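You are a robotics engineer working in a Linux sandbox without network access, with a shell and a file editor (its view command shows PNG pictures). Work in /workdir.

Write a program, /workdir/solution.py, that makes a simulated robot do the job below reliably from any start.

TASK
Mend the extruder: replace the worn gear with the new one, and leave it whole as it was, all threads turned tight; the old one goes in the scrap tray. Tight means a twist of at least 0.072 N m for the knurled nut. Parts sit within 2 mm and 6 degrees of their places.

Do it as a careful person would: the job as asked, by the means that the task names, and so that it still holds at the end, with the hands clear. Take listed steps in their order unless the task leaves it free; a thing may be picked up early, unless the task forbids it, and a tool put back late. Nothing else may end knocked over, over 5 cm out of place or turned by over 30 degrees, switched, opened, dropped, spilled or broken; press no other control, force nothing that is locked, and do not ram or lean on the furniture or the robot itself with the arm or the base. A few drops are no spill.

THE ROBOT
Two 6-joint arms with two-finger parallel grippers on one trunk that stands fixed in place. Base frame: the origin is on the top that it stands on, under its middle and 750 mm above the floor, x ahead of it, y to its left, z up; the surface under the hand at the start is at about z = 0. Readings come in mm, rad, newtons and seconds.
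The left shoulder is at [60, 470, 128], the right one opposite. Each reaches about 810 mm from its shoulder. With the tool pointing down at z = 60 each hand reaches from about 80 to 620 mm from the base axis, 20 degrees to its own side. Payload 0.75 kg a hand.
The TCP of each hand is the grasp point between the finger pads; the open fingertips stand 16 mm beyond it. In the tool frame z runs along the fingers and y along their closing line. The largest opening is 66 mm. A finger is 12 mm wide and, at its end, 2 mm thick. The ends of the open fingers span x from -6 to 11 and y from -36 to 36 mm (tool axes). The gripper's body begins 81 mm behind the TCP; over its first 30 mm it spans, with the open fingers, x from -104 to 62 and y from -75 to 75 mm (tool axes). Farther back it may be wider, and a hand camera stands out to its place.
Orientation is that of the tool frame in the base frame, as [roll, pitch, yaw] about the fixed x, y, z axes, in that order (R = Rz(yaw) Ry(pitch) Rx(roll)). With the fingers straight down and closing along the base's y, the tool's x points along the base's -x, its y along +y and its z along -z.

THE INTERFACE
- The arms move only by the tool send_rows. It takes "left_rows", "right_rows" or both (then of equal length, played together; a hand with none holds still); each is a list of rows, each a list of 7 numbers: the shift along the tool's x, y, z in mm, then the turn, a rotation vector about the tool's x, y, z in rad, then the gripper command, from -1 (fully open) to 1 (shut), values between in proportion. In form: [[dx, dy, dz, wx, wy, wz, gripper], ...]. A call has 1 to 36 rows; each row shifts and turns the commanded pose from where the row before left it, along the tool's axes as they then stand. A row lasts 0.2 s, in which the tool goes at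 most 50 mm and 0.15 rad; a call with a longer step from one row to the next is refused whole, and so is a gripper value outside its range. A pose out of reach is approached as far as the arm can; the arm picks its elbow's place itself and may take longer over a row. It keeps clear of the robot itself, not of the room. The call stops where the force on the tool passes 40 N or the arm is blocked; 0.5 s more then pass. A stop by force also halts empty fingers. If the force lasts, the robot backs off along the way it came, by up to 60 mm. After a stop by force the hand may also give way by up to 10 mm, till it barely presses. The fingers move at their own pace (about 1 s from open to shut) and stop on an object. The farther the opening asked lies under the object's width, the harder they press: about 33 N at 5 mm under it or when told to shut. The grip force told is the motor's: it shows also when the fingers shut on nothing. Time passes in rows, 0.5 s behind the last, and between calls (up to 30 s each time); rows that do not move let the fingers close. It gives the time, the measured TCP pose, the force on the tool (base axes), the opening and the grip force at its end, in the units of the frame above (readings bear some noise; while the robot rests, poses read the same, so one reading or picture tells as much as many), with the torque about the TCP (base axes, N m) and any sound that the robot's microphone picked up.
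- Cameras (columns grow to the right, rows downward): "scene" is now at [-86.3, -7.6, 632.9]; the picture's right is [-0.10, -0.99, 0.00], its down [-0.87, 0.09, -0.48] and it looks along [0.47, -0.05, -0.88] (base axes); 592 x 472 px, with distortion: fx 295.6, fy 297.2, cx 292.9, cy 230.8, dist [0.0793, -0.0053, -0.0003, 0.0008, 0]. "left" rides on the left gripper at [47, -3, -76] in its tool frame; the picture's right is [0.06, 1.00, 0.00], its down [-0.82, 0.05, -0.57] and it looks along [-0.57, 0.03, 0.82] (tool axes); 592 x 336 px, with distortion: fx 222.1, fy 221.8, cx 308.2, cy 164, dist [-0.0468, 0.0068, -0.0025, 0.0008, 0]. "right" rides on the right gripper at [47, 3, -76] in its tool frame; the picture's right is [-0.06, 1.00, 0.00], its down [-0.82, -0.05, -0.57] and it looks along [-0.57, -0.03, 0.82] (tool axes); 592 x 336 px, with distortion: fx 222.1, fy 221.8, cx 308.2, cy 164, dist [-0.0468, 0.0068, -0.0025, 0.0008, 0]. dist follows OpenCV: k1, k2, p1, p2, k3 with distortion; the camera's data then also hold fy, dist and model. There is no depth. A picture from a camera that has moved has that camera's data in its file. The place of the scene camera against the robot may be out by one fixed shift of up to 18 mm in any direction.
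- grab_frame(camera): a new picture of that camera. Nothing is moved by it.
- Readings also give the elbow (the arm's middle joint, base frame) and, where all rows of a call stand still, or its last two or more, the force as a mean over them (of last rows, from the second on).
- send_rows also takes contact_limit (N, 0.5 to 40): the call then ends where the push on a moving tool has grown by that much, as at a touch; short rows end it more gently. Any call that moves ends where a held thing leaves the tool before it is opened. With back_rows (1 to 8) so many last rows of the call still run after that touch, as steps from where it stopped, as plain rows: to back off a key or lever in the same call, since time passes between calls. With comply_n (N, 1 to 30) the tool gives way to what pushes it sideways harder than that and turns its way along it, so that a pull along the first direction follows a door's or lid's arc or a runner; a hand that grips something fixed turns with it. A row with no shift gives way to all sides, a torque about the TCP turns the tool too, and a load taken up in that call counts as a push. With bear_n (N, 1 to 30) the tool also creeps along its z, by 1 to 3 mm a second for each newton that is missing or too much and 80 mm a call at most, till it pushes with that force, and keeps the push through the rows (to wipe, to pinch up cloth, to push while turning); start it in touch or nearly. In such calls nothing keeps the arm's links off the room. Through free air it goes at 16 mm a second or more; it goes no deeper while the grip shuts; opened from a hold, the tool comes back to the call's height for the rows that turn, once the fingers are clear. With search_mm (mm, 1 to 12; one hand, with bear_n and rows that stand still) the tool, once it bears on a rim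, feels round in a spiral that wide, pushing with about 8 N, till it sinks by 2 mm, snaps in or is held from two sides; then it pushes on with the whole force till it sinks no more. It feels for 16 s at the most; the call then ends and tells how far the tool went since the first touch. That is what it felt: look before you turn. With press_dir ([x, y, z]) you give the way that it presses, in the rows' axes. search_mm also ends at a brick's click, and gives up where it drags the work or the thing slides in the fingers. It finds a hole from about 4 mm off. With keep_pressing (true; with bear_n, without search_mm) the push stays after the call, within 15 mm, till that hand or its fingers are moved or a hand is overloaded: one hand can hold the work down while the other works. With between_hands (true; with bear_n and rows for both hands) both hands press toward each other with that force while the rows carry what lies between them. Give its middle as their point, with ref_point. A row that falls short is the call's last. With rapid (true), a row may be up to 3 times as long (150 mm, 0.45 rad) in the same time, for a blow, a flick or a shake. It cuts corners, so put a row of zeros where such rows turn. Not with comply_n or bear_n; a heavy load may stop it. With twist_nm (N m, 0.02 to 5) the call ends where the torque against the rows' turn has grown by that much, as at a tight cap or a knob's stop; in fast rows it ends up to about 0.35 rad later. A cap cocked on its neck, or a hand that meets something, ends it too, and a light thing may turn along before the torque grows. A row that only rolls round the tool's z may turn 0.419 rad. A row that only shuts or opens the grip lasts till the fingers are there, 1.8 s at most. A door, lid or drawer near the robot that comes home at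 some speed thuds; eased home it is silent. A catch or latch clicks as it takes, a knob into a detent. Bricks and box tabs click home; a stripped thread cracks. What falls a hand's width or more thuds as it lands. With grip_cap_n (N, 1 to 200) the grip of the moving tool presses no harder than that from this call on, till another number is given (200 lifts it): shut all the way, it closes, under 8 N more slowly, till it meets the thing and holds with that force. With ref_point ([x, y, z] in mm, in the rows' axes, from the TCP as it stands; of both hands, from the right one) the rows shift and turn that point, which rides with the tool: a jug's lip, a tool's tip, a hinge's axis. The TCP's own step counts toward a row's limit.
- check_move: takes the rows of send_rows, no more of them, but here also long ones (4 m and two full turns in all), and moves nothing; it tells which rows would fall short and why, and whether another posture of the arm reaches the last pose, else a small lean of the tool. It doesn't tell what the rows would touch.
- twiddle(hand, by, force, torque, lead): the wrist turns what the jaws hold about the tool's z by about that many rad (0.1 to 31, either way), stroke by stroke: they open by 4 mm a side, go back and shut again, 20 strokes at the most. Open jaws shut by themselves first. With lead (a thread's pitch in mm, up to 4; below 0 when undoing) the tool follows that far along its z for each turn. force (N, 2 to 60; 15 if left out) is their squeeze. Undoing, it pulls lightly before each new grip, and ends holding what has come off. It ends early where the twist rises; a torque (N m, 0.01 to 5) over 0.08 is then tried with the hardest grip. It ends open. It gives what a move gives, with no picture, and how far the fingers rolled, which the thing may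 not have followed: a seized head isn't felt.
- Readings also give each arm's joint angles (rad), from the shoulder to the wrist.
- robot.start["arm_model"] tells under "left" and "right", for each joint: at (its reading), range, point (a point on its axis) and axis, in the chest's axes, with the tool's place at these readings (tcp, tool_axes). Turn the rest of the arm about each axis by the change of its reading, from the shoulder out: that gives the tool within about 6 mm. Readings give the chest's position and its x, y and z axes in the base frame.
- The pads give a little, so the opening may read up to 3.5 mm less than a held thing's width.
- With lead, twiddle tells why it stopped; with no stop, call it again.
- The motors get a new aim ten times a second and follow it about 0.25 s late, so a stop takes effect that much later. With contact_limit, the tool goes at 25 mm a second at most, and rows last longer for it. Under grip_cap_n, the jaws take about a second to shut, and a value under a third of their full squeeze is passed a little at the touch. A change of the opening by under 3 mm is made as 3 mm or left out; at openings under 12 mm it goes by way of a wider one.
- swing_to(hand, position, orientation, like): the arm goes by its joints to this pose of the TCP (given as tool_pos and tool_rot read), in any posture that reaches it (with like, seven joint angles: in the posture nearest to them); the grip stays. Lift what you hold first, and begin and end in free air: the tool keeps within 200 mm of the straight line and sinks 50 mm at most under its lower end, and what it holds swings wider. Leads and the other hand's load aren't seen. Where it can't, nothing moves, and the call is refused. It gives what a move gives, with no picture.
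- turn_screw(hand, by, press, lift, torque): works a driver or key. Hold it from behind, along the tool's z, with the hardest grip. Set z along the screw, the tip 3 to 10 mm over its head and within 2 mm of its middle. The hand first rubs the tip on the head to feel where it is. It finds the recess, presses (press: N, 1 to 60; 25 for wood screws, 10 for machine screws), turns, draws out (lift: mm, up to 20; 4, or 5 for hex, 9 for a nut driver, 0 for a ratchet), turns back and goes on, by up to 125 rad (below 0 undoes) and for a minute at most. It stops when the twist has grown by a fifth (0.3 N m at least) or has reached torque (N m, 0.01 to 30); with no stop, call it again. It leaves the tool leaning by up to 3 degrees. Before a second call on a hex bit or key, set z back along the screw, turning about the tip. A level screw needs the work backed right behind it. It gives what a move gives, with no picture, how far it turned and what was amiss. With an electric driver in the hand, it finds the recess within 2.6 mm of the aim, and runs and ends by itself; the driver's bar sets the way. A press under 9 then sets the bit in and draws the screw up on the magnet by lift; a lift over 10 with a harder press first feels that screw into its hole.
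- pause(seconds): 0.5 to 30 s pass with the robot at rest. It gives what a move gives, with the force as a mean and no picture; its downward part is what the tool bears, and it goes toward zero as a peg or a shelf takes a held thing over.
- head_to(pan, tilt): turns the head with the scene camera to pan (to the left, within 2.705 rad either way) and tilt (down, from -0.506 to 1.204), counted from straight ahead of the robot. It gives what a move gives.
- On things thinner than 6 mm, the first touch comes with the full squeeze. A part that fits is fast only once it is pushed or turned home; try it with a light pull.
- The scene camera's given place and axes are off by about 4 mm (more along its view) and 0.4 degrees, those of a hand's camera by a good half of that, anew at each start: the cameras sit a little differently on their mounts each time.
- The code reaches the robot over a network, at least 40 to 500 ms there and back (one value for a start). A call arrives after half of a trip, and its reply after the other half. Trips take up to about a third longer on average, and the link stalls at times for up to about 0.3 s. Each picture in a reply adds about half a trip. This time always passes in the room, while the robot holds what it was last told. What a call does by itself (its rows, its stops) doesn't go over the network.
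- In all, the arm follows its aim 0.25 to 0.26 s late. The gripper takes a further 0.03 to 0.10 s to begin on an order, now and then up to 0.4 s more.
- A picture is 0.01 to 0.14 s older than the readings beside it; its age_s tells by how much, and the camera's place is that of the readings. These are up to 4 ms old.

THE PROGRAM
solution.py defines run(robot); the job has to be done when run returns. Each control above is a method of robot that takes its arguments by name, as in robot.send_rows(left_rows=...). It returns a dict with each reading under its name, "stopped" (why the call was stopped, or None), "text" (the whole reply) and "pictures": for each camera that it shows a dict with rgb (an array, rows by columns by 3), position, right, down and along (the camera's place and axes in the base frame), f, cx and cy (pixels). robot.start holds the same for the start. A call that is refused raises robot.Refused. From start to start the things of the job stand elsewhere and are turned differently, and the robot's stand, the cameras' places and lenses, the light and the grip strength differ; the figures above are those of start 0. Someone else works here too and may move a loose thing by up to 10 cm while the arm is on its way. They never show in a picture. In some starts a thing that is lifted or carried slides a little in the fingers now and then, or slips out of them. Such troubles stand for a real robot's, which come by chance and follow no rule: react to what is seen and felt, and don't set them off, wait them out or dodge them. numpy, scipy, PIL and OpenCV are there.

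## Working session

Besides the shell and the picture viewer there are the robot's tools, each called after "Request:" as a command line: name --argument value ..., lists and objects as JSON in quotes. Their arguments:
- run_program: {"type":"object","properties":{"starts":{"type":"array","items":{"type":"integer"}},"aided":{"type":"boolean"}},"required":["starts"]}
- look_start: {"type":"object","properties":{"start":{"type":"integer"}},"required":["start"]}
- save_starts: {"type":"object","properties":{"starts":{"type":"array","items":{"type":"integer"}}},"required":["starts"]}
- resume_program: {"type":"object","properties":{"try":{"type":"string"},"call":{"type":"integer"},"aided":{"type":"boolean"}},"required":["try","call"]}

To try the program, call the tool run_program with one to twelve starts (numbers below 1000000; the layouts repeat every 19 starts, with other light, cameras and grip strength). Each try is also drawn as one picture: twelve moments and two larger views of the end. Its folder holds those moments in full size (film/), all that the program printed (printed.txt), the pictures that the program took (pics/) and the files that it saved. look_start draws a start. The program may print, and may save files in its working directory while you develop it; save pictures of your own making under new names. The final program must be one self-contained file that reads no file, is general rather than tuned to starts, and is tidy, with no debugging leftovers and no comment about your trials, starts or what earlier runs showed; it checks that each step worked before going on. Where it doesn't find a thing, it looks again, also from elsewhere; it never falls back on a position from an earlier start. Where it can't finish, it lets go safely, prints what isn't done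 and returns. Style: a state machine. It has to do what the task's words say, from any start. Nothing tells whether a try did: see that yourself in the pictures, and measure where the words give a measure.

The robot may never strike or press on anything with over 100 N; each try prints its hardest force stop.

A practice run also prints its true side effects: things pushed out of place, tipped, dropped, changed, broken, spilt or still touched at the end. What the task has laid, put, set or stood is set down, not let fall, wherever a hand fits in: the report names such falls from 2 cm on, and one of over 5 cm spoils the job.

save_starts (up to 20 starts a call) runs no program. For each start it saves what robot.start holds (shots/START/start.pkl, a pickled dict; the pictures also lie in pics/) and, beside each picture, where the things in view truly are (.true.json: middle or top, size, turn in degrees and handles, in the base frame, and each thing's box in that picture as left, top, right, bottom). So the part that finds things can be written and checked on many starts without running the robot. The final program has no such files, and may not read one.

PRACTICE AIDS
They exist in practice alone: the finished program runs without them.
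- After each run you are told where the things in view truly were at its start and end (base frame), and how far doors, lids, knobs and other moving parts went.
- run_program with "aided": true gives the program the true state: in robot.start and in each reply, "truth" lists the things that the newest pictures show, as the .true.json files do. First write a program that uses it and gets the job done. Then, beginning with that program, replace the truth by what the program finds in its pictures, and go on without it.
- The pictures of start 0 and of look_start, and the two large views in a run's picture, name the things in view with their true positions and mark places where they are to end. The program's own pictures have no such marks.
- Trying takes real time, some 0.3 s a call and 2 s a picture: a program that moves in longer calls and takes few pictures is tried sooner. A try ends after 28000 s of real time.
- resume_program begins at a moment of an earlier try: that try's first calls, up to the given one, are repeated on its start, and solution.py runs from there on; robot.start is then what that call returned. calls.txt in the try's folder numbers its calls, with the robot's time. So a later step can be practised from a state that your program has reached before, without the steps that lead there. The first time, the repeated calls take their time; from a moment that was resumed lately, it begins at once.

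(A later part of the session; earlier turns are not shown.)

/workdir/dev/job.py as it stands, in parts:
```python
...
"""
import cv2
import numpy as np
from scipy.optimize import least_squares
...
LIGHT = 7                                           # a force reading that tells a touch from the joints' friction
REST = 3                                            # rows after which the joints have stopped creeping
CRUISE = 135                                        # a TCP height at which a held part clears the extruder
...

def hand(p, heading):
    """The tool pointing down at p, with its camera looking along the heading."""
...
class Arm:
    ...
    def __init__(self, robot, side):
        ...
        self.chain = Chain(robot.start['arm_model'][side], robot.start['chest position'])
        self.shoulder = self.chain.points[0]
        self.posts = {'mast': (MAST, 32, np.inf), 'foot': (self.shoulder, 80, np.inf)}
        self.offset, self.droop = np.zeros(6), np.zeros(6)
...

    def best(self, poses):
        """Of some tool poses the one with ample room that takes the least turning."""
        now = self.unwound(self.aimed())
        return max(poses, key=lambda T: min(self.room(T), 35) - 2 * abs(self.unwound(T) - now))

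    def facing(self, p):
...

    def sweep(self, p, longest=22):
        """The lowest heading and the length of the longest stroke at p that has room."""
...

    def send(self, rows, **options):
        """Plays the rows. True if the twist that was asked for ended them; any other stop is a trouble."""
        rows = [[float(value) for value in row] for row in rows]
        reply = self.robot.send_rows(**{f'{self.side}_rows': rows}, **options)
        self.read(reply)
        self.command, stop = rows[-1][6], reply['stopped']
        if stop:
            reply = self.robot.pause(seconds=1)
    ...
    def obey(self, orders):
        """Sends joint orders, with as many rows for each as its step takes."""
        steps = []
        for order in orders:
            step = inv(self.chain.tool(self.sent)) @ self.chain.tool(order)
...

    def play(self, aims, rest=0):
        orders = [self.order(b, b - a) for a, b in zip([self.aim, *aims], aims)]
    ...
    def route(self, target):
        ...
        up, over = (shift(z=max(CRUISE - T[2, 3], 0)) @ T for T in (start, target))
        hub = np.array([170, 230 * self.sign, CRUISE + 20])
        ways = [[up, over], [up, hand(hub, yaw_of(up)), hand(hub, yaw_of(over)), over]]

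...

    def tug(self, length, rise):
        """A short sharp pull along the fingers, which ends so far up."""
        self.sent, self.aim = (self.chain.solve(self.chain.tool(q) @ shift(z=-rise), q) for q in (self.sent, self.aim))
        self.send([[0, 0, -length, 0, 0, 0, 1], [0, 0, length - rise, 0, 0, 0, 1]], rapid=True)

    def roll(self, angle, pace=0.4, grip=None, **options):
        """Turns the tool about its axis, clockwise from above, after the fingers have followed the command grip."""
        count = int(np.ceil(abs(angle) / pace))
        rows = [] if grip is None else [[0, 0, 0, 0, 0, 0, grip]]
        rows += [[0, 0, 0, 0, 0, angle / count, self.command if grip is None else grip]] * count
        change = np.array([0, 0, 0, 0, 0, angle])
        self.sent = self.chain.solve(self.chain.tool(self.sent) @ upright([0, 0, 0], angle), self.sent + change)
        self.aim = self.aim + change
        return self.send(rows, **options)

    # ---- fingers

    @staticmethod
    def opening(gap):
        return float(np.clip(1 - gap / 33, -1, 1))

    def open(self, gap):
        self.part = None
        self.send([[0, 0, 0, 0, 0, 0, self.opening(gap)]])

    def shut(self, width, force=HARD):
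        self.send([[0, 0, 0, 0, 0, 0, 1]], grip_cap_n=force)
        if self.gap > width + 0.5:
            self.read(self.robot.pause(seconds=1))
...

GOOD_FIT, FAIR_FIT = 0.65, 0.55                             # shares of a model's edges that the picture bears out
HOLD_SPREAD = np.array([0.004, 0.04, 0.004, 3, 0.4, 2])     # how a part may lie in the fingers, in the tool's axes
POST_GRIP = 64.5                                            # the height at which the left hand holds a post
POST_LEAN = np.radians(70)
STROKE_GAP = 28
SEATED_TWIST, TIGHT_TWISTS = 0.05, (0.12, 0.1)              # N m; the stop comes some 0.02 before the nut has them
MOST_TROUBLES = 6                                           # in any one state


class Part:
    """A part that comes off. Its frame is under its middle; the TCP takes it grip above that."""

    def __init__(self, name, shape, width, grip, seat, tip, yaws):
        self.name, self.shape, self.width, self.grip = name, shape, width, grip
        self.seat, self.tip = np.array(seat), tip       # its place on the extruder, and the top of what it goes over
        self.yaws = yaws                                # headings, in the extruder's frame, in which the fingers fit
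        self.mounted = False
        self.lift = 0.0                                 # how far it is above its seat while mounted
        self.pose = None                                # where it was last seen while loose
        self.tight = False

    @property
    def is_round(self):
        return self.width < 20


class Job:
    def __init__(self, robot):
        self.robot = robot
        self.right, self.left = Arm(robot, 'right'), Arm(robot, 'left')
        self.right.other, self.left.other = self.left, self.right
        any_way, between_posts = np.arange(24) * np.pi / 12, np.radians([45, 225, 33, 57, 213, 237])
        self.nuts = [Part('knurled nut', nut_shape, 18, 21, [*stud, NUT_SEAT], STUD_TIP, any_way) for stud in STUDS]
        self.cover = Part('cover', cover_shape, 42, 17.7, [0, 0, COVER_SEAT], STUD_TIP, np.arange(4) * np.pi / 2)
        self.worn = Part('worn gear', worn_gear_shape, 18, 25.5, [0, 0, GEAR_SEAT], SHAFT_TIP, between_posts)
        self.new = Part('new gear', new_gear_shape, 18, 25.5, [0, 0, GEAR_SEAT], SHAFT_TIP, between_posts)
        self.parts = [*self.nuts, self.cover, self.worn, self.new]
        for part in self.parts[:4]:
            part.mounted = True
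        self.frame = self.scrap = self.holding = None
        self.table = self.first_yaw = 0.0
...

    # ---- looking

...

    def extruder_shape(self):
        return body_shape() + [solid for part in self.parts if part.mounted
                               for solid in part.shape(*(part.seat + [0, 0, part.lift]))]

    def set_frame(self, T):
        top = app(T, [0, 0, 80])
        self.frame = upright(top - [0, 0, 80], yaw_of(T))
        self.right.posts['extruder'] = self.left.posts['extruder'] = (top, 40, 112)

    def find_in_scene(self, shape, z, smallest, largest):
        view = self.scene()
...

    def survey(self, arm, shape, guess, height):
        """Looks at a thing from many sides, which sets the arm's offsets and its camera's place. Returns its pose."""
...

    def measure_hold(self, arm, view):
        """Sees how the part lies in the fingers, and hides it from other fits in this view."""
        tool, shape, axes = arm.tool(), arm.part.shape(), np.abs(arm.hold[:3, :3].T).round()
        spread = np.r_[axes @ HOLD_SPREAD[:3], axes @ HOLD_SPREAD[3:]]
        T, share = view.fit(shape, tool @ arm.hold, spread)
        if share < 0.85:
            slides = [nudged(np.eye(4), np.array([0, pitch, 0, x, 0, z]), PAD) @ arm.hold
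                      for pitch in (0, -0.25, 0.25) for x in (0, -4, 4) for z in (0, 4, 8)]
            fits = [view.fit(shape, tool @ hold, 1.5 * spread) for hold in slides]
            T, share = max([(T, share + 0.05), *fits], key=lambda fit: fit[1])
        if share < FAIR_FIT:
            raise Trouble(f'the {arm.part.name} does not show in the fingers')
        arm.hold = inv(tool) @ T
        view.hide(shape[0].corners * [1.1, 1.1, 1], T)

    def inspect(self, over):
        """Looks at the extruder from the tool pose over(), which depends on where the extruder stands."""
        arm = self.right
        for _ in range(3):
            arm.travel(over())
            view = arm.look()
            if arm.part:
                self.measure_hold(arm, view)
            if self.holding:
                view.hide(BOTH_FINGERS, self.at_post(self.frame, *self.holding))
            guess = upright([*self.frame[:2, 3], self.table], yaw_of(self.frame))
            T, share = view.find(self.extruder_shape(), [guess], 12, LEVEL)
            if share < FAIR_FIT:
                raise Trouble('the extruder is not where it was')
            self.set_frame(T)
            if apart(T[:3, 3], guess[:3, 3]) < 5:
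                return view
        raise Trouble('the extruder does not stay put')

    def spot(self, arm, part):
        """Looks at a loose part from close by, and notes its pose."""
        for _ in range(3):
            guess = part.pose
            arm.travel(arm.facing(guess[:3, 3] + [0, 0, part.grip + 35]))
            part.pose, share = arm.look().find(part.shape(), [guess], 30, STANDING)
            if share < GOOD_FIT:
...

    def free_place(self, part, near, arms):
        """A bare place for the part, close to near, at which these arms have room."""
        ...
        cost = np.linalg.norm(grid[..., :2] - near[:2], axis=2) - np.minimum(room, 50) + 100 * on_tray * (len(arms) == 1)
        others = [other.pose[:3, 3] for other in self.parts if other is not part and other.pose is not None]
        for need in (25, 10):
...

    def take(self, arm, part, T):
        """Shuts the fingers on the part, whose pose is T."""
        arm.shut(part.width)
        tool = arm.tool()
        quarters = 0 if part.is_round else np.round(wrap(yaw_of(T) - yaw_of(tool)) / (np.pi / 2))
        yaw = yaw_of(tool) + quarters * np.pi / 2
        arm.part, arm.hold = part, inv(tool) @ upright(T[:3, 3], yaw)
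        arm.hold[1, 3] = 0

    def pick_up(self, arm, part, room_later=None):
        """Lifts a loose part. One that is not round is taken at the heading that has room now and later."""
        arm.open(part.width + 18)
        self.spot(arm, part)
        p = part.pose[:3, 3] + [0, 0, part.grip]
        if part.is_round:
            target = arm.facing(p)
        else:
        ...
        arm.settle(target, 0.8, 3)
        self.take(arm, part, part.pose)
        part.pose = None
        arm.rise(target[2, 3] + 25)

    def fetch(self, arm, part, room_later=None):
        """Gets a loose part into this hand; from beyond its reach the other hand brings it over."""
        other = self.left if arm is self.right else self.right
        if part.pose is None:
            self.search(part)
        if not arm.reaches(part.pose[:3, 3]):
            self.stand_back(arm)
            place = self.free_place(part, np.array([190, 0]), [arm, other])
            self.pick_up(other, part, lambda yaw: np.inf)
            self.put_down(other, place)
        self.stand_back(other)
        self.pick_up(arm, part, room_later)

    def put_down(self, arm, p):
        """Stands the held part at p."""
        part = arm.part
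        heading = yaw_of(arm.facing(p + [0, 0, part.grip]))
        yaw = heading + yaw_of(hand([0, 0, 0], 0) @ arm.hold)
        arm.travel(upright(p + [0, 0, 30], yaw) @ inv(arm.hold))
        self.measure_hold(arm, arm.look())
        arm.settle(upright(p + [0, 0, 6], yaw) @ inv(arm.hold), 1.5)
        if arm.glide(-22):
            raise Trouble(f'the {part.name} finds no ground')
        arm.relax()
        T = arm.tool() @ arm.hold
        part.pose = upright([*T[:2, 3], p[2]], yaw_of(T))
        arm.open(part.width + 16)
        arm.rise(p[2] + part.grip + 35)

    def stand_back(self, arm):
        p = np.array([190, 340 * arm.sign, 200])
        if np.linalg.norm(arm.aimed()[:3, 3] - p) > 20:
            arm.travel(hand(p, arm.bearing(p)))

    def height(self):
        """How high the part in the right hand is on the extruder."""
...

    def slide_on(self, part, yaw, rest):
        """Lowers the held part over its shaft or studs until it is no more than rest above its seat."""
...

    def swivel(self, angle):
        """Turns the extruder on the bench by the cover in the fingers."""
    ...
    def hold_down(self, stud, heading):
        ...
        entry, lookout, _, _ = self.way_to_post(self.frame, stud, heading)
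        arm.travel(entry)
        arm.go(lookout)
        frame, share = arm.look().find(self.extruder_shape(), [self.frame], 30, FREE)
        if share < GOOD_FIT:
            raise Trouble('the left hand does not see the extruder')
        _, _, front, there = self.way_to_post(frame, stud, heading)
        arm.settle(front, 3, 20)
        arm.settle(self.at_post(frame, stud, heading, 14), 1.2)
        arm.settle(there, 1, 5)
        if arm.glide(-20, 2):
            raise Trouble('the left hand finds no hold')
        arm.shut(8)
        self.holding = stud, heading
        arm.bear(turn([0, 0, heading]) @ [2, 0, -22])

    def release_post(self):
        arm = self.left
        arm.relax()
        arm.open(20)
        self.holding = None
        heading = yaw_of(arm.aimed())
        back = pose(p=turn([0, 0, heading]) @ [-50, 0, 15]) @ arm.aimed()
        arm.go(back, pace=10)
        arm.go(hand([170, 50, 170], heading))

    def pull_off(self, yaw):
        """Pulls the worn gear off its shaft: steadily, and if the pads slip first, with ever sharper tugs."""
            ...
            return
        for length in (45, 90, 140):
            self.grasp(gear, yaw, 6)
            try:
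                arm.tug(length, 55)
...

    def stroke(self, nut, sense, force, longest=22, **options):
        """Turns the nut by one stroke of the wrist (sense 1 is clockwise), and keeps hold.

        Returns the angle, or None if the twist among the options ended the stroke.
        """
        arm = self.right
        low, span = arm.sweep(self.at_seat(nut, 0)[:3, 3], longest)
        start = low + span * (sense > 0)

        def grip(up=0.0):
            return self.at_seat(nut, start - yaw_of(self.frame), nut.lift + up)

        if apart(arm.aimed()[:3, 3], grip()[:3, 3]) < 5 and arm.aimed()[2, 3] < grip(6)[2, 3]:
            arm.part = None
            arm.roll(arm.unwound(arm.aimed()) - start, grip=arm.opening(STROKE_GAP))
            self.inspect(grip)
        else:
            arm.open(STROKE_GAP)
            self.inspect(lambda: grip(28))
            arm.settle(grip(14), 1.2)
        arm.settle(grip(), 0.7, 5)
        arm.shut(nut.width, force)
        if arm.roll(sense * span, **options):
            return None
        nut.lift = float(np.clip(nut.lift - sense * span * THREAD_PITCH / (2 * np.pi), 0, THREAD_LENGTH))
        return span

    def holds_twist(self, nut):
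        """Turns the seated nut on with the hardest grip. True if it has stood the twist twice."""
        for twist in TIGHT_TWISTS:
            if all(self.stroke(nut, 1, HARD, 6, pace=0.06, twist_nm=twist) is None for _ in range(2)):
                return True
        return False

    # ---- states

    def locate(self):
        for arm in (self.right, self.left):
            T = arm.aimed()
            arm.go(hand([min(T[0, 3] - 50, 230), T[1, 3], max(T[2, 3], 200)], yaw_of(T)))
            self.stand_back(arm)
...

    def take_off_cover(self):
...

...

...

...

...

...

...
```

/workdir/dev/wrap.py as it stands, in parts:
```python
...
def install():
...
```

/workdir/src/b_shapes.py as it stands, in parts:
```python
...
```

```bash
cd /workdir; cat > tmp/v1.py <<'E'
import sys;sys.path.insert(0,'/workdir/dev')
from dbg import *
V=pickle.load(open('/workdir/runs/038_start1/V.pkl','rb'));ims=[]
for e in V:
    v=View(e['picture'],e['camera'],e['balance']);tg=e['tag']
    if tg=='scene':continue
    name={'cover':'extruder cover'}.get(tg.split(' ',1)[1],tg.split(' ',1)[1])
    ts=[t for t in e['truth'] if t['name']==name]
    t=max(ts,key=lambda t:t['tilt']);print(tg,t['centre'],t['yaw'],t['tilt'])
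    c=v.project(t['centre']);s=140 if 'under' in tg else 70
    ims.append(tag(zoom(e['picture'],*(c-s/2),s,s,280/s),tg))
sheet(ims,5)
E
python3 tmp/v1.py; grep -v "settle\|glide\|load" runs/038_start1/say.txt | cut -c1-150 | head -30
```

```text
under cover [197.0, -36.0, 174.0] 180.0 90
under knurled nut [197.0, -36.0, 170.0] 180.0 90
lying knurled nut [98.0, -138.0, 7.0] -72.0 0
lying knurled nut [98.0, -138.0, 7.0] -72.0 0
lying knurled nut [98.0, -138.0, 7.0] -72.0 0
lying knurled nut [98.0, -138.0, 7.0] -72.0 0
high knurled nut [98.0, -138.0, 7.0] -72.0 0
under new gear [200.0, -33.0, 176.0] 179.0 91
lying new gear [104.0, -160.0, 9.0] 121.0 90
lying new gear [104.0, -160.0, 9.0] 121.0 90
lying new gear [104.0, -160.0, 9.0] 121.0 90
lying new gear [104.0, -160.0, 9.0] 121.0 90
high new gear [104.0, -160.0, 9.0] 121.0 90
[262 350s]  find v0 0.9 at [123.84 -65.77  -0.06] -179.4 moved [-0.2  -0.1   0.03]
[266 360s]  shut 41.1
[273 374s] under cover [('extruder', [198.0, -207.0, 46.0], -127.0, 0), ('extruder cover', [197.0, -36.0, 174.0], 180.0, 90), ('new gear', [211.0, 49.
[279 388s]  hold v1 0.88 [ 1.25  0.07 16.82] [-0.36 -0.38 89.9 ]
[292 402s]  find v2 0.97 at [  76.86 -249.6    -0.01] -164.9 moved [0.12 0.9  0.09]
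[296 410s]  shut 16.1
[303 426s] under knurled nut [('extruder', [198.0, -207.0, 46.0], -127.0, 0), ('extruder cover', [135.0, -328.0, 5.0], -165.0, 0), ('new gear', [211.0
[315 452s] lying knurled nut [('extruder', [198.0, -207.0, 46.0], -127.0, 0), ('extruder cover', [135.0, -328.0, 5.0], -165.0, 0), ('new gear', [211.0
[318 458s] lying knurled nut [('extruder', [198.0, -207.0, 46.0], -127.0, 0), ('extruder cover', [135.0, -328.0, 5.0], -165.0, 0), ('new gear', [211.0
[321 463s] lying knurled nut [('extruder', [198.0, -207.0, 46.0], -127.0, 0), ('extruder cover', [135.0, -328.0, 5.0], -165.0, 0), ('new gear', [211.0
[325 473s] lying knurled nut [('extruder', [198.0, -207.0, 46.0], -127.0, 0), ('extruder cover', [135.0, -328.0, 5.0], -165.0, 0), ('new gear', [211.0
[328 480s] high knurled nut [('extruder', [198.0, -207.0, 46.0], -127.0, 0), ('extruder cover', [135.0, -328.0, 5.0], -165.0, 0), ('new gear', [211.0,
[330 482s] scene [('extruder', [198.0, -207.0, 46.0], -127.0, 0), ('extruder cover', [135.0, -328.0, 5.0], -165.0, 0), ('new gear', [211.0, 49.0, 13.0
[335 489s]  find v3 0.96 at [207.96  47.84   3.33] 16.4 moved [ 1.59 -1.72 -0.67]
[343 503s]  shut 16.4
[350 518s] under new gear [('extruder', [198.0, -207.0, 46.0], -127.0, 0), ('extruder cover', [135.0, -328.0, 5.0], -165.0, 0), ('new gear', [200.0, -
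[362 545s] lying new gear [('extruder', [198.0, -207.0, 46.0], -127.0, 0), ('extruder cover', [135.0, -328.0, 5.0], -165.0, 0), ('new gear', [104.0, -
[365 550s] lying new gear [('extruder', [198.0, -207.0, 46.0], -127.0, 0), ('extruder cover', [135.0, -328.0, 5.0], -165.0, 0), ('new gear', [104.0, -
[368 555s] lying new gear [('extruder', [198.0, -207.0, 46.0], -127.0, 0), ('extruder cover', [135.0, -328.0, 5.0], -165.0, 0), ('new gear', [104.0, -
[372 565s] lying new gear [('extruder', [198.0, -207.0, 46.0], -127.0, 0), ('extruder cover', [135.0, -328.0, 5.0], -165.0, 0), ('new gear', [104.0, -
[375 572s] high new gear [('extruder', [198.0, -207.0, 46.0], -127.0, 0), ('extruder cover', [135.0, -328.0, 5.0], -165.0, 0), ('new gear', [104.0, -1
[377 574s] scene [('extruder', [198.0, -207.0, 46.0], -127.0, 0), ('extruder cover', [135.0, -328.0, 5.0], -165.0, 0), ('new gear', [104.0, -160.0, 9.
```

View /workdir/tmp/a.png

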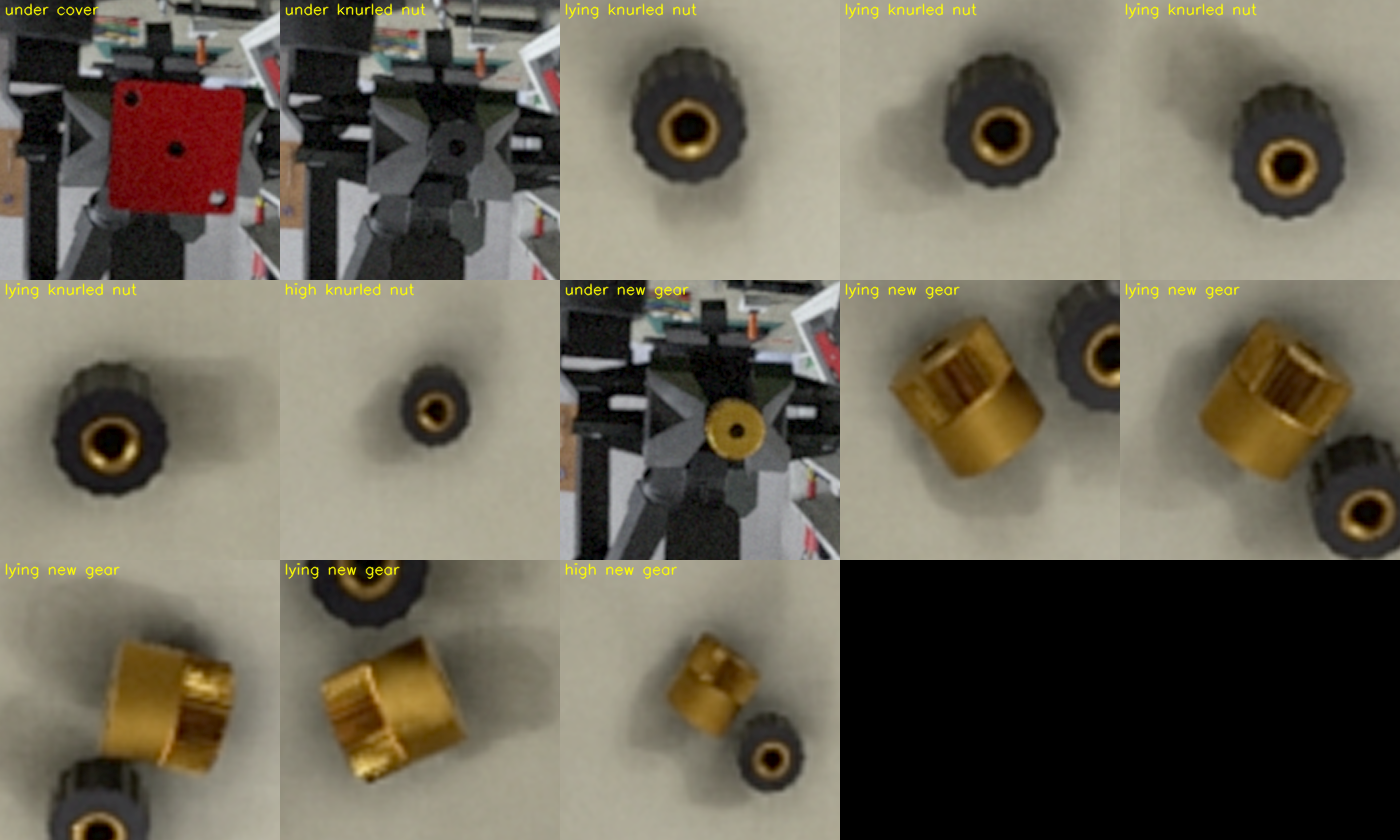

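```bash
cd /workdir
cat > tmp/nutlog.py <<'E'
import sys,pickle,numpy as np
C=pickle.load(open(f'/workdir/runs/{sys.argv[1]}/calls.pkl','rb'));out=[]
for n,k,kw,r in C:
    if int(sys.argv[2])<=n<=int(sys.argv[3]) and k=='send_rows' and 'right_rows' in kw and r['right_finger_force']>5:
        rows=np.array(kw['right_rows']);a=rows[:,5].sum()
        if abs(a)>.5 and np.abs(rows[:,:3]).max()==0:
            ns=[t for t in r['truth'] if t['name']=='knurled nut'];t=min(ns,key=lambda t:np.hypot(*(np.array(t['centre'][:2])-r['right_tool_pos'][:2])))
            e=[t for t in r['truth'] if t['name']=='extruder'][0]
            out.append(f"{n}:{np.degrees(a):.0f} g{r['right_finger_force']:.0f} nut z{t['centre'][2]:.0f} y{t['yaw']:.0f} ex{e['yaw']:.0f} tcp{r['right_tool_pos'][2]:.0f}"+(' STOP' if r['stopped'] else ''))
print(' | '.join(out))
E
python3 tmp/nutlog.py 036_start3 56 180; echo; python3 tmp/nutlog.py 036_start9 130 300; echo;  python3 tmp/nutlog.py 036_start15 56 180; grep -c settle runs/036_start15/say.txt;  python3 tmp/t.py 036_start15 58 85
```

```text
65:-158 g34 nut z89 y70 ex-88 tcp100 | 74:-158 g10 nut z90 y-133 ex-87 tcp101 | 82:-158 g10 nut z90 y25 ex-87 tcp100 | 92:-158 g9 nut z90 y-177 ex-87 tcp102 | 100:-158 g9 nut z91 y-19 ex-85 tcp102 | 113:-158 g9 nut z91 y139 ex-85 tcp103 | 121:-158 g10 nut z91 y-63 ex-85 tcp103 | 128:-158 g10 nut z92 y95 ex-84 tcp103 | 136:-158 g10 nut z92 y-107 ex-84 tcp103 | 146:-158 g10 nut z92 y51 ex-84 tcp105 | 153:-158 g10 nut z93 y-151 ex-84 tcp105 | 160:-158 g10 nut z93 y7 ex-84 tcp105 | 167:-158 g10 nut z94 y165 ex-84 tcp103 | 176:-158 g10 nut z94 y-37 ex-84 tcp105

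146:-130 g31 nut z89 y36 ex-93 tcp101 | 157:-130 g10 nut z89 y164 ex-93 tcp103 | 165:-130 g11 nut z90 y-67 ex-91 tcp102 | 176:-130 g11 nut z90 y62 ex-88 tcp102 | 183:-130 g11 nut z90 y-170 ex-88 tcp102 | 190:-130 g11 nut z91 y-41 ex-84 tcp104 | 197:-130 g11 nut z91 y88 ex-84 tcp104 | 208:-130 g11 nut z91 y-143 ex-82 tcp105 | 218:-130 g11 nut z91 y-16 ex-82 tcp104 | 231:-130 g11 nut z92 y113 ex-82 tcp104 | 240:-130 g10 nut z92 y-117 ex-82 tcp105 | 247:-130 g10 nut z93 y11 ex-81 tcp107 | 257:-130 g11 nut z93 y140 ex-81 tcp105 | 264:-130 g11 nut z93 y-90 ex-81 tcp106 | 273:-130 g10 nut z93 y38 ex-81 tcp106 | 281:-130 g11 nut z93 y167 ex-80 tcp106 | 289:-130 g11 nut z94 y-64 ex-80 tcp106 | 297:-130 g11 nut z94 y65 ex-80 tcp107

67:-158 g33 nut z89 y65 ex-93 tcp103 | 75:-158 g9 nut z90 y-138 ex-94 tcp101 | 83:-158 g9 nut z90 y19 ex-88 tcp104 | 91:-158 g10 nut z91 y176 ex-90 tcp102 | 98:-158 g10 nut z91 y-26 ex-91 tcp105 | 107:-158 g10 nut z91 y132 ex-90 tcp104 | 117:-158 g10 nut z91 y-70 ex-90 tcp105 | 125:-158 g9 nut z92 y87 ex-90 tcp104 | 134:-158 g10 nut z92 y-115 ex-90 tcp106 | 143:-158 g9 nut z93 y43 ex-90 tcp107 | 151:-158 g10 nut z93 y-160 ex-90 tcp105 | 161:-158 g10 nut z93 y-3 ex-90 tcp106 | 169:-158 g10 nut z94 y154 ex-90 tcp108 | 178:-158 g10 nut z94 y-48 ex-89 tcp107
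44
[61 78s] find v18 0.95 at [ 233.06 -186.06 -0.22] -93.4 moved [-0.1 0.11 0.05]
[63 80s] settle 2 [ 0.54 -0.23 -0.3 ] [-0.08 0.12 -0.15]
[65 82s] settle 2 [-0.04 -0.21 0.39] [-0.21 -0.06 0.03]
[66 83s] shut 16.4
[67 85s] roll -2.76 lag [ 0.04 -0.35 0.99] J6 -8.8 M -0.06 F [-2.1 -1.2 -2.7] gap 16.4 32.7
[68 88s] roll 2.76 lag [1.63 0.15 1.35] J6 15.5 M 0.06 F [ 0.5 -0.4 -0.6] gap 28.3 0.0
[71 90s] find v19 0.87 at [ 233.41 -185.87 -0.3 ] -93.1 moved [ 0.21 0.06 -0.03]
[73 91s] settle 2 [-0.51 -0.11 0.21] [ 0.01 0.05 -0.39]
[74 93s] shut 16.8
[75 95s] roll -2.76 lag [ 1.29 0.17 -1.3 ] J6 -18.3 M -0.04 F [3.9 2.6 1.2] gap 16.8 9.4
[76 98s] roll 2.77 lag [-1.72 -2.13 -2.82] J6 8.5 M 0.05 F [ 0.8 -0.5 0.3] gap 27.5 0.1
[79 100s] find v20 0.86 at [ 233.22 -186.55 -0.06] -93.8 moved [-0.04 -0.66 0.22]
[81 102s] settle 2 [0.59 0.43 1.3 ] [ 0.04 -0.09 0.27]
[82 104s] shut 16.8
[83 106s] roll -2.76 lag [ 3.44 -0.99 1.2 ] J6 -13.6 M -0.04 F [-1.4 -6.1 3.8] gap 16.8 9.3
[84 108s] roll 2.77 lag [3.04 2.62 1.43] J6 8.0 M 0.07 F [ 0.6 -0.5 0.3] gap 27.7 0.1
```

```bash
cd /workdir; python3 - <<'E'
def sub(f,a,b,n=1):
    s=open(f).read();assert s.count(a)>=1,(f,a);open(f,'w').write(s.replace(a,b) if n==0 else s.replace(a,b,n))
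f='src/c_view.py'
sub(f,'''    def fit(self, solids, guess, spread, reaches=(6, 4, 3, 2, 2)):
        """The pose near guess at which the model lies on the picture's edges, and the share of it that does."""
        centre, x, T = np.array([0, 0, max(solid.z1 for solid in solids) - 10]), np.zeros(6), guess
        for reach in reaches:
''','''    def fit(self, solids, guess, spread, axes=np.eye(3)):
        """The pose near guess at which the model lies on the picture's edges, and the share of it that does."""
        centre, local = np.array([0, 0, max(solid.z1 for solid in solids) - 10]), guess[:3, :3].T @ axes

        def moved(x):
            return nudged(guess, np.r_[local @ x[:3], local @ x[3:]], centre)

        x, T = np.zeros(6), guess
        for reach in (6, 4, 3, 2, 2):
''')
sub(f,"self.project(P, nudged(guess, x, centre))","self.project(P, moved(x))")
sub(f,"            T = nudged(guess, x, centre)\n","            T = moved(x)\n")
E
sh dev/build.sh; cat tmp/views.py; cat > tmp/v2.py <<'E'
import os;os.environ['OMP_NUM_THREADS']='1'
import sys;sys.path.insert(0,'/workdir/dev')
from dbg import *
from views import *
def rough(v,T):
    eye=app(inv(T),v.camera[:3,3]);a=np.arctan2(eye[1],eye[0])+np.linspace(-1,1,24);out=[]
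    for zs in ((2,3,4,5),(12,13,14,15)):
        P=np.array([np.c_[8.8*np.cos(a),8.8*np.sin(a),z+0*a] for z in zs])
        s=v.sample(v.rgb,v.project(P,T))[...,:2].mean((0,2))
        out.append((np.abs(np.diff(np.log(s),2)).mean()*100,np.abs(np.diff(np.log(s),1)).mean()*100,np.median(s)))
    return np.array(out).T.ravel()
V=pickle.load(open('/workdir/runs/038_start1/V.pkl','rb'));ims=[]
for e in V:
    if 'gear' not in e['tag'] or 'under' in e['tag']:continue
    v=View(e['picture'],e['camera'],e['balance']);v.hidden=e['hidden']
    t=[t for t in e['truth'] if t['name']=='new gear'][0]
    G=[pose(turn([0,0,a])@turn([0,np.pi/2,0]),t['centre'])@shift(z=-9) for a in np.arange(12)*np.pi/6]+[upright(t['centre'])@shift(z=-9)]
    F=[v.find(new_gear_shape(),[g],10,STANDING) for g in G];print(np.array([f[1] for f in F]))
    T,s=max(F,key=lambda f:f[1]);print(s,app(T,[0,0,9]),T[:3,2],rough(v,T));ims.append(draw(v,new_gear_shape(),T,70,4))
for run,i,k,mode,e in collect('036'):
    if k=='new' and mode=='spot':
        v=view(e);T=max(e['fits'],key=lambda f:f[4])[3];print(run,i,rough(v,T))
        if len(ims)<10:ims.append(draw(v,[Solid('any',0,18,disc=(0,0,9),weight=0)]+new_gear_shape()[1:],T,70,4))
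sheet(ims,5)
E
cd tmp; python3 v2.py
```

```text
import sys;sys.path.insert(0,'/workdir/dev')
from dbg import *
def kind(sh):
    return {('dark',2):'nut',('brass',2):'new',('grey',1):'worn',('red',4):'cover',('red',1):'tray'}.get((sh[0].paint,len(sh)),'ex')
def collect(pat):
    out=[]
    for d in sorted(glob.glob(f'/workdir/runs/{pat}_*'),key=lambda d:int(d.split('start')[1])):
        L=pickle.load(open(d+'/log.pkl','rb'))
        for i,e in enumerate(L):
            if e['q'] is None:continue
            f=e['fits'][0];k=kind(f[0])
            mode='hold' if f[2][3:].max()<10 else 'spot'
            out.append((d.split('/')[-1],i,k,mode,e))
    return out
def view(e,hidden=True):
    v=View(e['picture'],e['camera'],e['balance']);v.gap=e['gap']
    return v
if __name__=='__main__':
    A=collect(sys.argv[1]);ims=[]
    for run,i,k,mode,e in A:
        if k==sys.argv[2] and mode==sys.argv[3]:
            v=view(e);f=e['fits'][0];size=72 if mode=='hold' else 48
            c=v.project([0,0,10],f[3]);o=np.int32(c-size/2);ims.append(tag(zoom(v.picture,*o,size,size,216/size),f'{run[9:]} {i} {f[4]:.2f}'))
    print(len(ims));sheet(ims[:int(sys.argv[4])],6)
[0.64 0.95 0.65 0.59 0.37 0.22 0.42 0.57 0.38 0.66 0.62 0.5  0.16]
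0.9473684210526315 [ 100.03 -162.01    9.18] [ 0.86  0.51 -0.  ] [17.51  2.22 13.87  8.43 54.67 67.72]
[0.69 0.84 0.76 0.67 0.56 0.67 0.54 0.69 0.63 0.25 0.42 0.53 0.22]
0.8421052631578947 [ 100.41 -161.9     8.63] [ 0.85  0.52 -0.  ] [10.93  2.   11.33  4.59 49.28 66.48]
[0.5  0.6  0.74 0.61 0.7  0.47 0.58 0.88 0.65 0.4  0.26 0.28 0.28]
0.8823529411764706 [ 100.4  -161.39    8.72] [-0.85 -0.53 -0.  ] [ 1.53 14.98  4.93 20.37 70.8  48.68]
[0.59 0.68 0.35 0.37 0.3  0.22 0.57 1.   0.76 0.64 0.71 0.63 0.4 ]
1.0 [ 100.49 -161.95    8.77] [-0.85 -0.53 -0.  ] [ 4.15 16.69 13.15 14.59 70.85 77.77]
[1.   1.   0.94 0.53 0.94 0.71 0.89 0.68 0.67 0.44 0.64 0.58 0.21]
1.0 [ 100.32 -163.7     9.02] [ 0.91  0.41 -0.  ] [ 6.37  1.93 11.05  4.1  49.44 63.87]
036_start1 44 [17.1   3.65 17.63  8.46  6.66 31.86]
036_start4 43 [16.55  5.82 15.85  8.86 11.19 30.83]
036_start6 43 [ 7.99  3.34  5.57  2.82 36.35 54.59]
036_start6 44 [ 9.1   3.07  6.2   2.94 38.04 57.83]
036_start6 46 [14.07  1.47 16.15  4.18 34.91 68.9 ]
036_start6 47 [ 7.79  2.45 10.24  5.39 29.65 61.66]
036_start8 42 [23.63  1.78 13.45  2.78 33.6  63.53]
036_start8 44 [ 5.95  3.06 10.96  4.22 28.86 62.41]
036_start9 57 [29.83  6.14 17.78 10.15 13.52 35.31]
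036_start11 43 [23.12 12.35 19.7  11.02  7.57 28.77]
036_start12 43 [11.18  3.35 12.4   6.32 18.6  41.94]
036_start14 44 [20.27  4.66 21.7   8.22  8.57 29.74]
036_start14 45 [19.79  3.69 21.16  8.85 10.38 34.48]
036_start15 50 [19.9   3.86 15.83  7.18 15.56 42.95]
```

View /workdir/tmp/a.png

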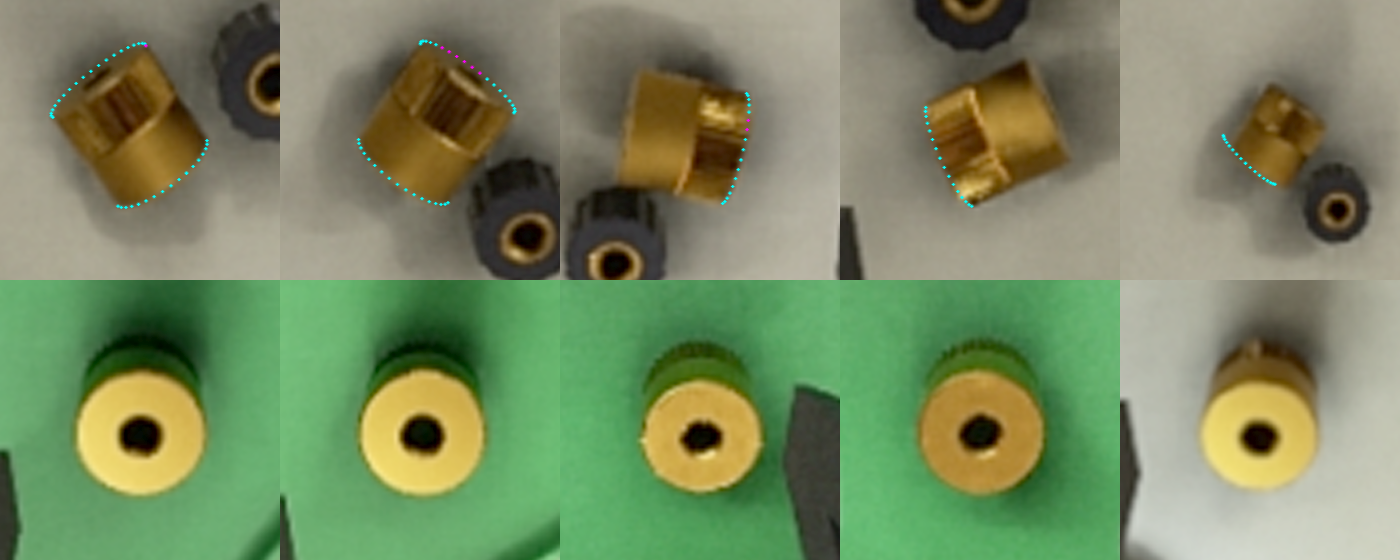

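```bash
cd /workdir; python3 - <<'E'
def sub(f,a,b,n=1):
    s=open(f).read();assert s.count(a)>=1,(f,a);open(f,'w').write(s.replace(a,b) if n==0 else s.replace(a,b,n))
f='src/a_head.py'
sub(f,'import cv2\n','from collections import Counter\nfrom contextlib import suppress\n\nimport cv2\n')
f='src/b_shapes.py'
sub(f,'''    return face, depth
''','''    return face, depth


def distance_to(solids, points):
    """About how far the nearest of the points stays from the solids."""
    return min((points @ solid.planes[:, :3].T + solid.planes[:, 3]).max(1).min() for solid in solids)
''')
f='src/c_view.py'
sub(f,"((t - 1) * distance > -1)","((t - 1) * distance > -2.5)")
sub(f,'''    def borders(self, solids, T):''','''    def is_on_tray(self, p, radius):
        a = np.arange(12) * np.pi / 6
        ring = p + radius * np.c_[np.cos(a), np.sin(a), 0 * a]
        return self.sample(self.like['green'] + self.like['red'], self.project(ring[None])).mean() > 0.5

    def roughness(self, T, radius, heights):
        """How finely striped the near side of a cylinder is at these heights."""
        eye = app(inv(T), self.camera[:3, 3])
        a = np.arctan2(eye[1], eye[0]) + np.linspace(-1, 1, 24)
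        wall = np.array([np.c_[radius * np.cos(a), radius * np.sin(a), z + 0 * a] for z in heights])
        return np.abs(np.diff(np.log(self.sample(self.rgb, self.project(wall, T)).mean((0, 2)) + 5), 2)).mean()

    def borders(self, solids, T):''')
f='src/d_arm.py'
sub(f,'''    def send(self, rows, **options):
        """Plays the rows. True if the twist that was asked for ended them; any other stop is a trouble."""
        rows = [[float(value) for value in row] for row in rows]
        reply = self.robot.send_rows(**{f'{self.side}_rows': rows}, **options)
        self.read(reply)
        self.command, stop = rows[-1][6], reply['stopped']
''','''    def send(self, rows, order, **options):
        """Plays rows that lead to the joint order. True if a twist that was asked for has ended them."""
        rows = [[float(value) for value in row] for row in rows]
        reply = self.robot.send_rows(**{f'{self.side}_rows': rows}, **options)
        self.read(reply)
        self.sent, self.command, stop = order, rows[-1][6], reply['stopped']
''')
s=open(f).read();a=s.index("        steps = []\n        for order in orders:");b=s.index("    def play(self")
s=s[:a]+'''        steps = [self.sent]
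        for order in orders:
            step = inv(self.chain.tool(steps[-1])) @ self.chain.tool(order)
            count = int(max(np.linalg.norm(step[:3, 3]) / 45, np.linalg.norm(rotvec(step[:3, :3])) / 0.14,
                            np.abs(order - steps[-1]).max() / 0.3)) + 1
            steps += list(np.linspace(steps[-1], order, count + 1)[1:])
        for first in range(0, len(steps) - 1, MOST_ROWS):
            batch = steps[first:first + MOST_ROWS + 1]
            poses = [self.chain.tool(q) for q in batch]
            moves = [inv(a) @ b for a, b in zip(poses, poses[1:])]
            self.send([[*D[:3, 3], *rotvec(D[:3, :3]), self.command] for D in moves], batch[-1])

'''+s[b:]
a=s.index("    def tug(self");b=s.index("    # ---- fingers")
s=s[:a]+'''    def tug(self, length, rise):
        """A short sharp pull along the fingers, which ends so far up."""
        order, self.aim = (self.chain.solve(self.chain.tool(q) @ shift(z=-rise), q) for q in (self.sent, self.aim))
        self.send([[0, 0, -length, 0, 0, 0, 1], [0, 0, length - rise, 0, 0, 0, 1]], order, rapid=True)

    def roll(self, angle, pace=0.4, **options):
        """Turns the tool about its axis, clockwise from above."""
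        count = int(np.clip(np.ceil(abs(angle) / pace), 1, MOST_ROWS))
        change = np.array([0, 0, 0, 0, 0, angle])
        order = self.chain.solve(self.chain.tool(self.sent) @ upright([0, 0, 0], angle), self.sent + change)
        self.aim = self.aim + change
        return self.send([[0, 0, 0, 0, 0, angle / count, self.command]] * count, order, **options)

    def back_off(self, gap):
        """Opens the fingers to the gap, and draws them back along their length."""
        self.relax()
        self.open(gap)
        self.go(self.aimed() @ shift(z=-15), pace=5)
        self.go(self.aimed() @ shift(z=-35), pace=15)

'''+s[b:]
a=s.index("    @staticmethod\n    def opening");b=s.index("        if self.gap > width + 0.5")
s=s[:a]+'''    def open(self, gap):
        self.part = None
        self.send([[0, 0, 0, 0, 0, 0, np.clip(1 - 2 * gap / WIDEST, -1, 1)]], self.sent)

    def shut(self, width, force=HARD):
        self.send([[0, 0, 0, 0, 0, 0, 1]], self.sent, grip_cap_n=force)
'''+s[b:]
open(f,'w').write(s)
sub(f,"REST = 3 ","WIDEST = 66\nMOST_ROWS = 36\nREST = 3 ")
sub(f,'''def hand(p, heading):''','''def hand_outline(gap):
    """Points on the edges of the fingers and of the gripper's body, in the tool frame."""
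    rims = [(FINGER + [0, gap / 2 + 2, 0]) * [1, side, 1] for side in (1, -1)] + [BODY]
    return np.vstack([np.linspace(a, b, 12) for rim in rims for a, b in zip(rim, np.roll(rim, -1, 0))])


def hand(p, heading):''')

f='src/e_job.py'
s=open(f).read()
def between(a,b,new):
    global s
    i=s.index(a);j=s.index(b,i) if b else len(s);s=s[:i]+new+s[j:]
between('GOOD_FIT, FAIR_FIT','    # ---- looking','''GOOD_FIT, FAIR_FIT = 0.65, 0.55                             # shares of a model's edges that the picture bears out
HOLD_SPREAD = np.array([0.004, 0.04, 0.004, 3, 0.4, 2])     # how a part may lie in the fingers, in the tool's axes
SEAT_SPREAD = np.array([0.003, 0.003, 0.003, 0.2, 0.2, 3])  # and how on its shaft or studs
LEANS = np.radians([-30, 0, 38])                            # how the hand can lean with its fingertips on the bench
POST_GRIP = 64.5                                            # the height at which the left hand holds a post
POST_LEAN = np.radians(70)
STROKE_GAP = 28
SEATED_TWIST, TIGHT_TWISTS = 0.05, (0.12, 0.1)              # N m; the stop comes some 0.02 before the nut has them
MOST_VISITS = 10                                            # to any one state


class Part:
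    """A part that comes off. Its frame is under its middle; the TCP takes it grip above that."""

    def __init__(self, name, shape, width, grip, seat, tip, yaws):
        self.name, self.shape, self.width, self.grip = name, shape, width, grip
        self.seat, self.tip = np.array(seat), tip       # its place on the extruder, and the top of what it goes over
        self.yaws = yaws                                # headings, in the extruder's frame, in which the fingers fit
        self.middle = np.array([0, 0, shape()[0].z1 / 2])
        self.is_round = width < 20
        self.mounted = self.tight = self.dropped = False
        self.lift = 0.0                                 # how far it is above its seat while mounted
        self.pose = None                                # how it lies while loose
        self.place = None                               # where it was last, while it is missing

    def lose(self, place):
        self.mounted, self.tight, self.pose, self.place = False, False, None, place

    def stances(self, p):
        """The poses in which it can come to rest with its middle at p."""
        yaws = [turn([0, 0, a]) for a in np.arange(12) * np.pi / 12]
        if self.is_round:
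            yaws = [np.eye(3), turn([np.pi, 0, 0])] + [R @ R @ turn([0, np.pi / 2, 0]) for R in yaws]
        return [pose(R, p - R @ self.middle) for R in yaws]

    def grips(self):
        """The tool poses that take it as it lies, with the fingertips just past its middle."""
        R, middle = self.pose[:3, :3], app(self.pose, self.middle)
        if abs(R[2, 2]) > 0.7:
            lines = [R @ [np.cos(a), np.sin(a), 0] for a in np.arange(0, 6.28, np.pi / (12 if self.is_round else 2))]
        else:
            lines = [sign * unit(np.cross(R[:, 2], [0, 0, 1])) for sign in (1, -1)]
        for y in lines:
            x = unit(np.cross([0, 0, 1], y))
            for lean in LEANS:
                axes = np.c_[x, y, np.cross(x, y)] @ turn([0, -lean, 0])
                yield pose(axes, middle - axes @ [3.6, 0, 13])


def lean_of(hold):
    """The lean of the hand at which a part that it holds like this stands upright."""
    return np.arctan2(-hold[0, 2], -hold[2, 2])


def lean_short(hold):
    """By how much the hand falls short of that lean on the bench."""
    return lean_of(hold) - np.clip(lean_of(hold), LEANS[0], LEANS[-1])


class Job:
    def __init__(self, robot):
        self.robot = robot
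        self.mishaps = (Trouble, robot.Refused, cv2.error, np.linalg.LinAlgError)
        self.right, self.left = self.arms = Arm(robot, 'right'), Arm(robot, 'left')
        self.right.other, self.left.other = self.left, self.right
        any_way, between_posts = np.arange(24) * np.pi / 12, np.radians([45, 225, 33, 57, 213, 237])
        self.nuts = [Part('knurled nut', nut_shape, 18, 21, [*stud, NUT_SEAT], STUD_TIP, any_way) for stud in STUDS]
        self.cover = Part('cover', cover_shape, 42, 17.7, [0, 0, COVER_SEAT], STUD_TIP, np.arange(4) * np.pi / 2)
        self.worn = Part('worn gear', worn_gear_shape, 18, 25.5, [0, 0, GEAR_SEAT], SHAFT_TIP, between_posts)
        self.new = Part('new gear', new_gear_shape, 18, 25.5, [0, 0, GEAR_SEAT], SHAFT_TIP, between_posts)
        self.parts = [*self.nuts, self.cover, self.worn, self.new]
        for part in self.parts[:4]:
            part.mounted = True
        self.frame = self.scrap = self.holding = None
        self.table = self.first_yaw = 0.0
        self.scene_error = np.zeros(3)
        self.checked = False
        self.visits = Counter()

    # ---- what is where

    def missing(self):
        return [part for part in self.parts
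                if not part.mounted and part.pose is None and all(arm.part is not part for arm in self.arms)]

    def loose(self):
        return [part for part in self.parts if part.pose is not None]

    def awkward(self):
        """The loose parts that have tipped over, or lie on or next to the extruder."""
        return [part for part in self.loose() if not (part is self.worn and self.is_scrapped())
                and (part.pose[2, 2] < 0.99 or apart(part.pose[:3, 3], self.frame[:3, 3]) < 80)]

    def topmost(self):
        """The mounted parts that nothing covers."""
        layers = ([part for part in layer if part.mounted] for layer in (self.nuts, [self.cover], [self.worn, self.new]))
        return next((layer for layer in layers if layer), [])

    def is_scrapped(self):
        gear = self.worn
        return gear.pose is not None and np.abs(app(inv(self.scrap) @ gear.pose, gear.middle)[:2]).max() < 40

''')
between('    def extruder_shape','    def set_frame','''    def extruder_shape(self):
        solids = body_shape()
        for part in self.parts:
            if part.mounted:
                solids += part.shape(*(part.seat + [0, 0, part.lift]))
        if self.cover in self.missing():
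            solids.append(Solid('any', COVER_SEAT, STUD_TIP + 9, disc=(0, 0, 31), weight=0))
        return solids

''')
between('    def find_in_scene','    def survey','''    def overviews(self):
        """Pictures of the bench from ever new places: the scene camera's, then the hands' from high up."""
        for arm in self.arms:
            self.stand_back(arm)
        yield self.scene()
        for arm in self.arms:
            p = [170, 230 * arm.sign, 230]
            for aside in (0, 2, -2):
                arm.travel(hand(p, arm.bearing(p) + aside))
                yield arm.look()
            self.stand_back(arm)

    def find_large(self, name, shape, z, smallest, largest):
        """The rough pose of a thing that shows a red patch of this size at height z."""
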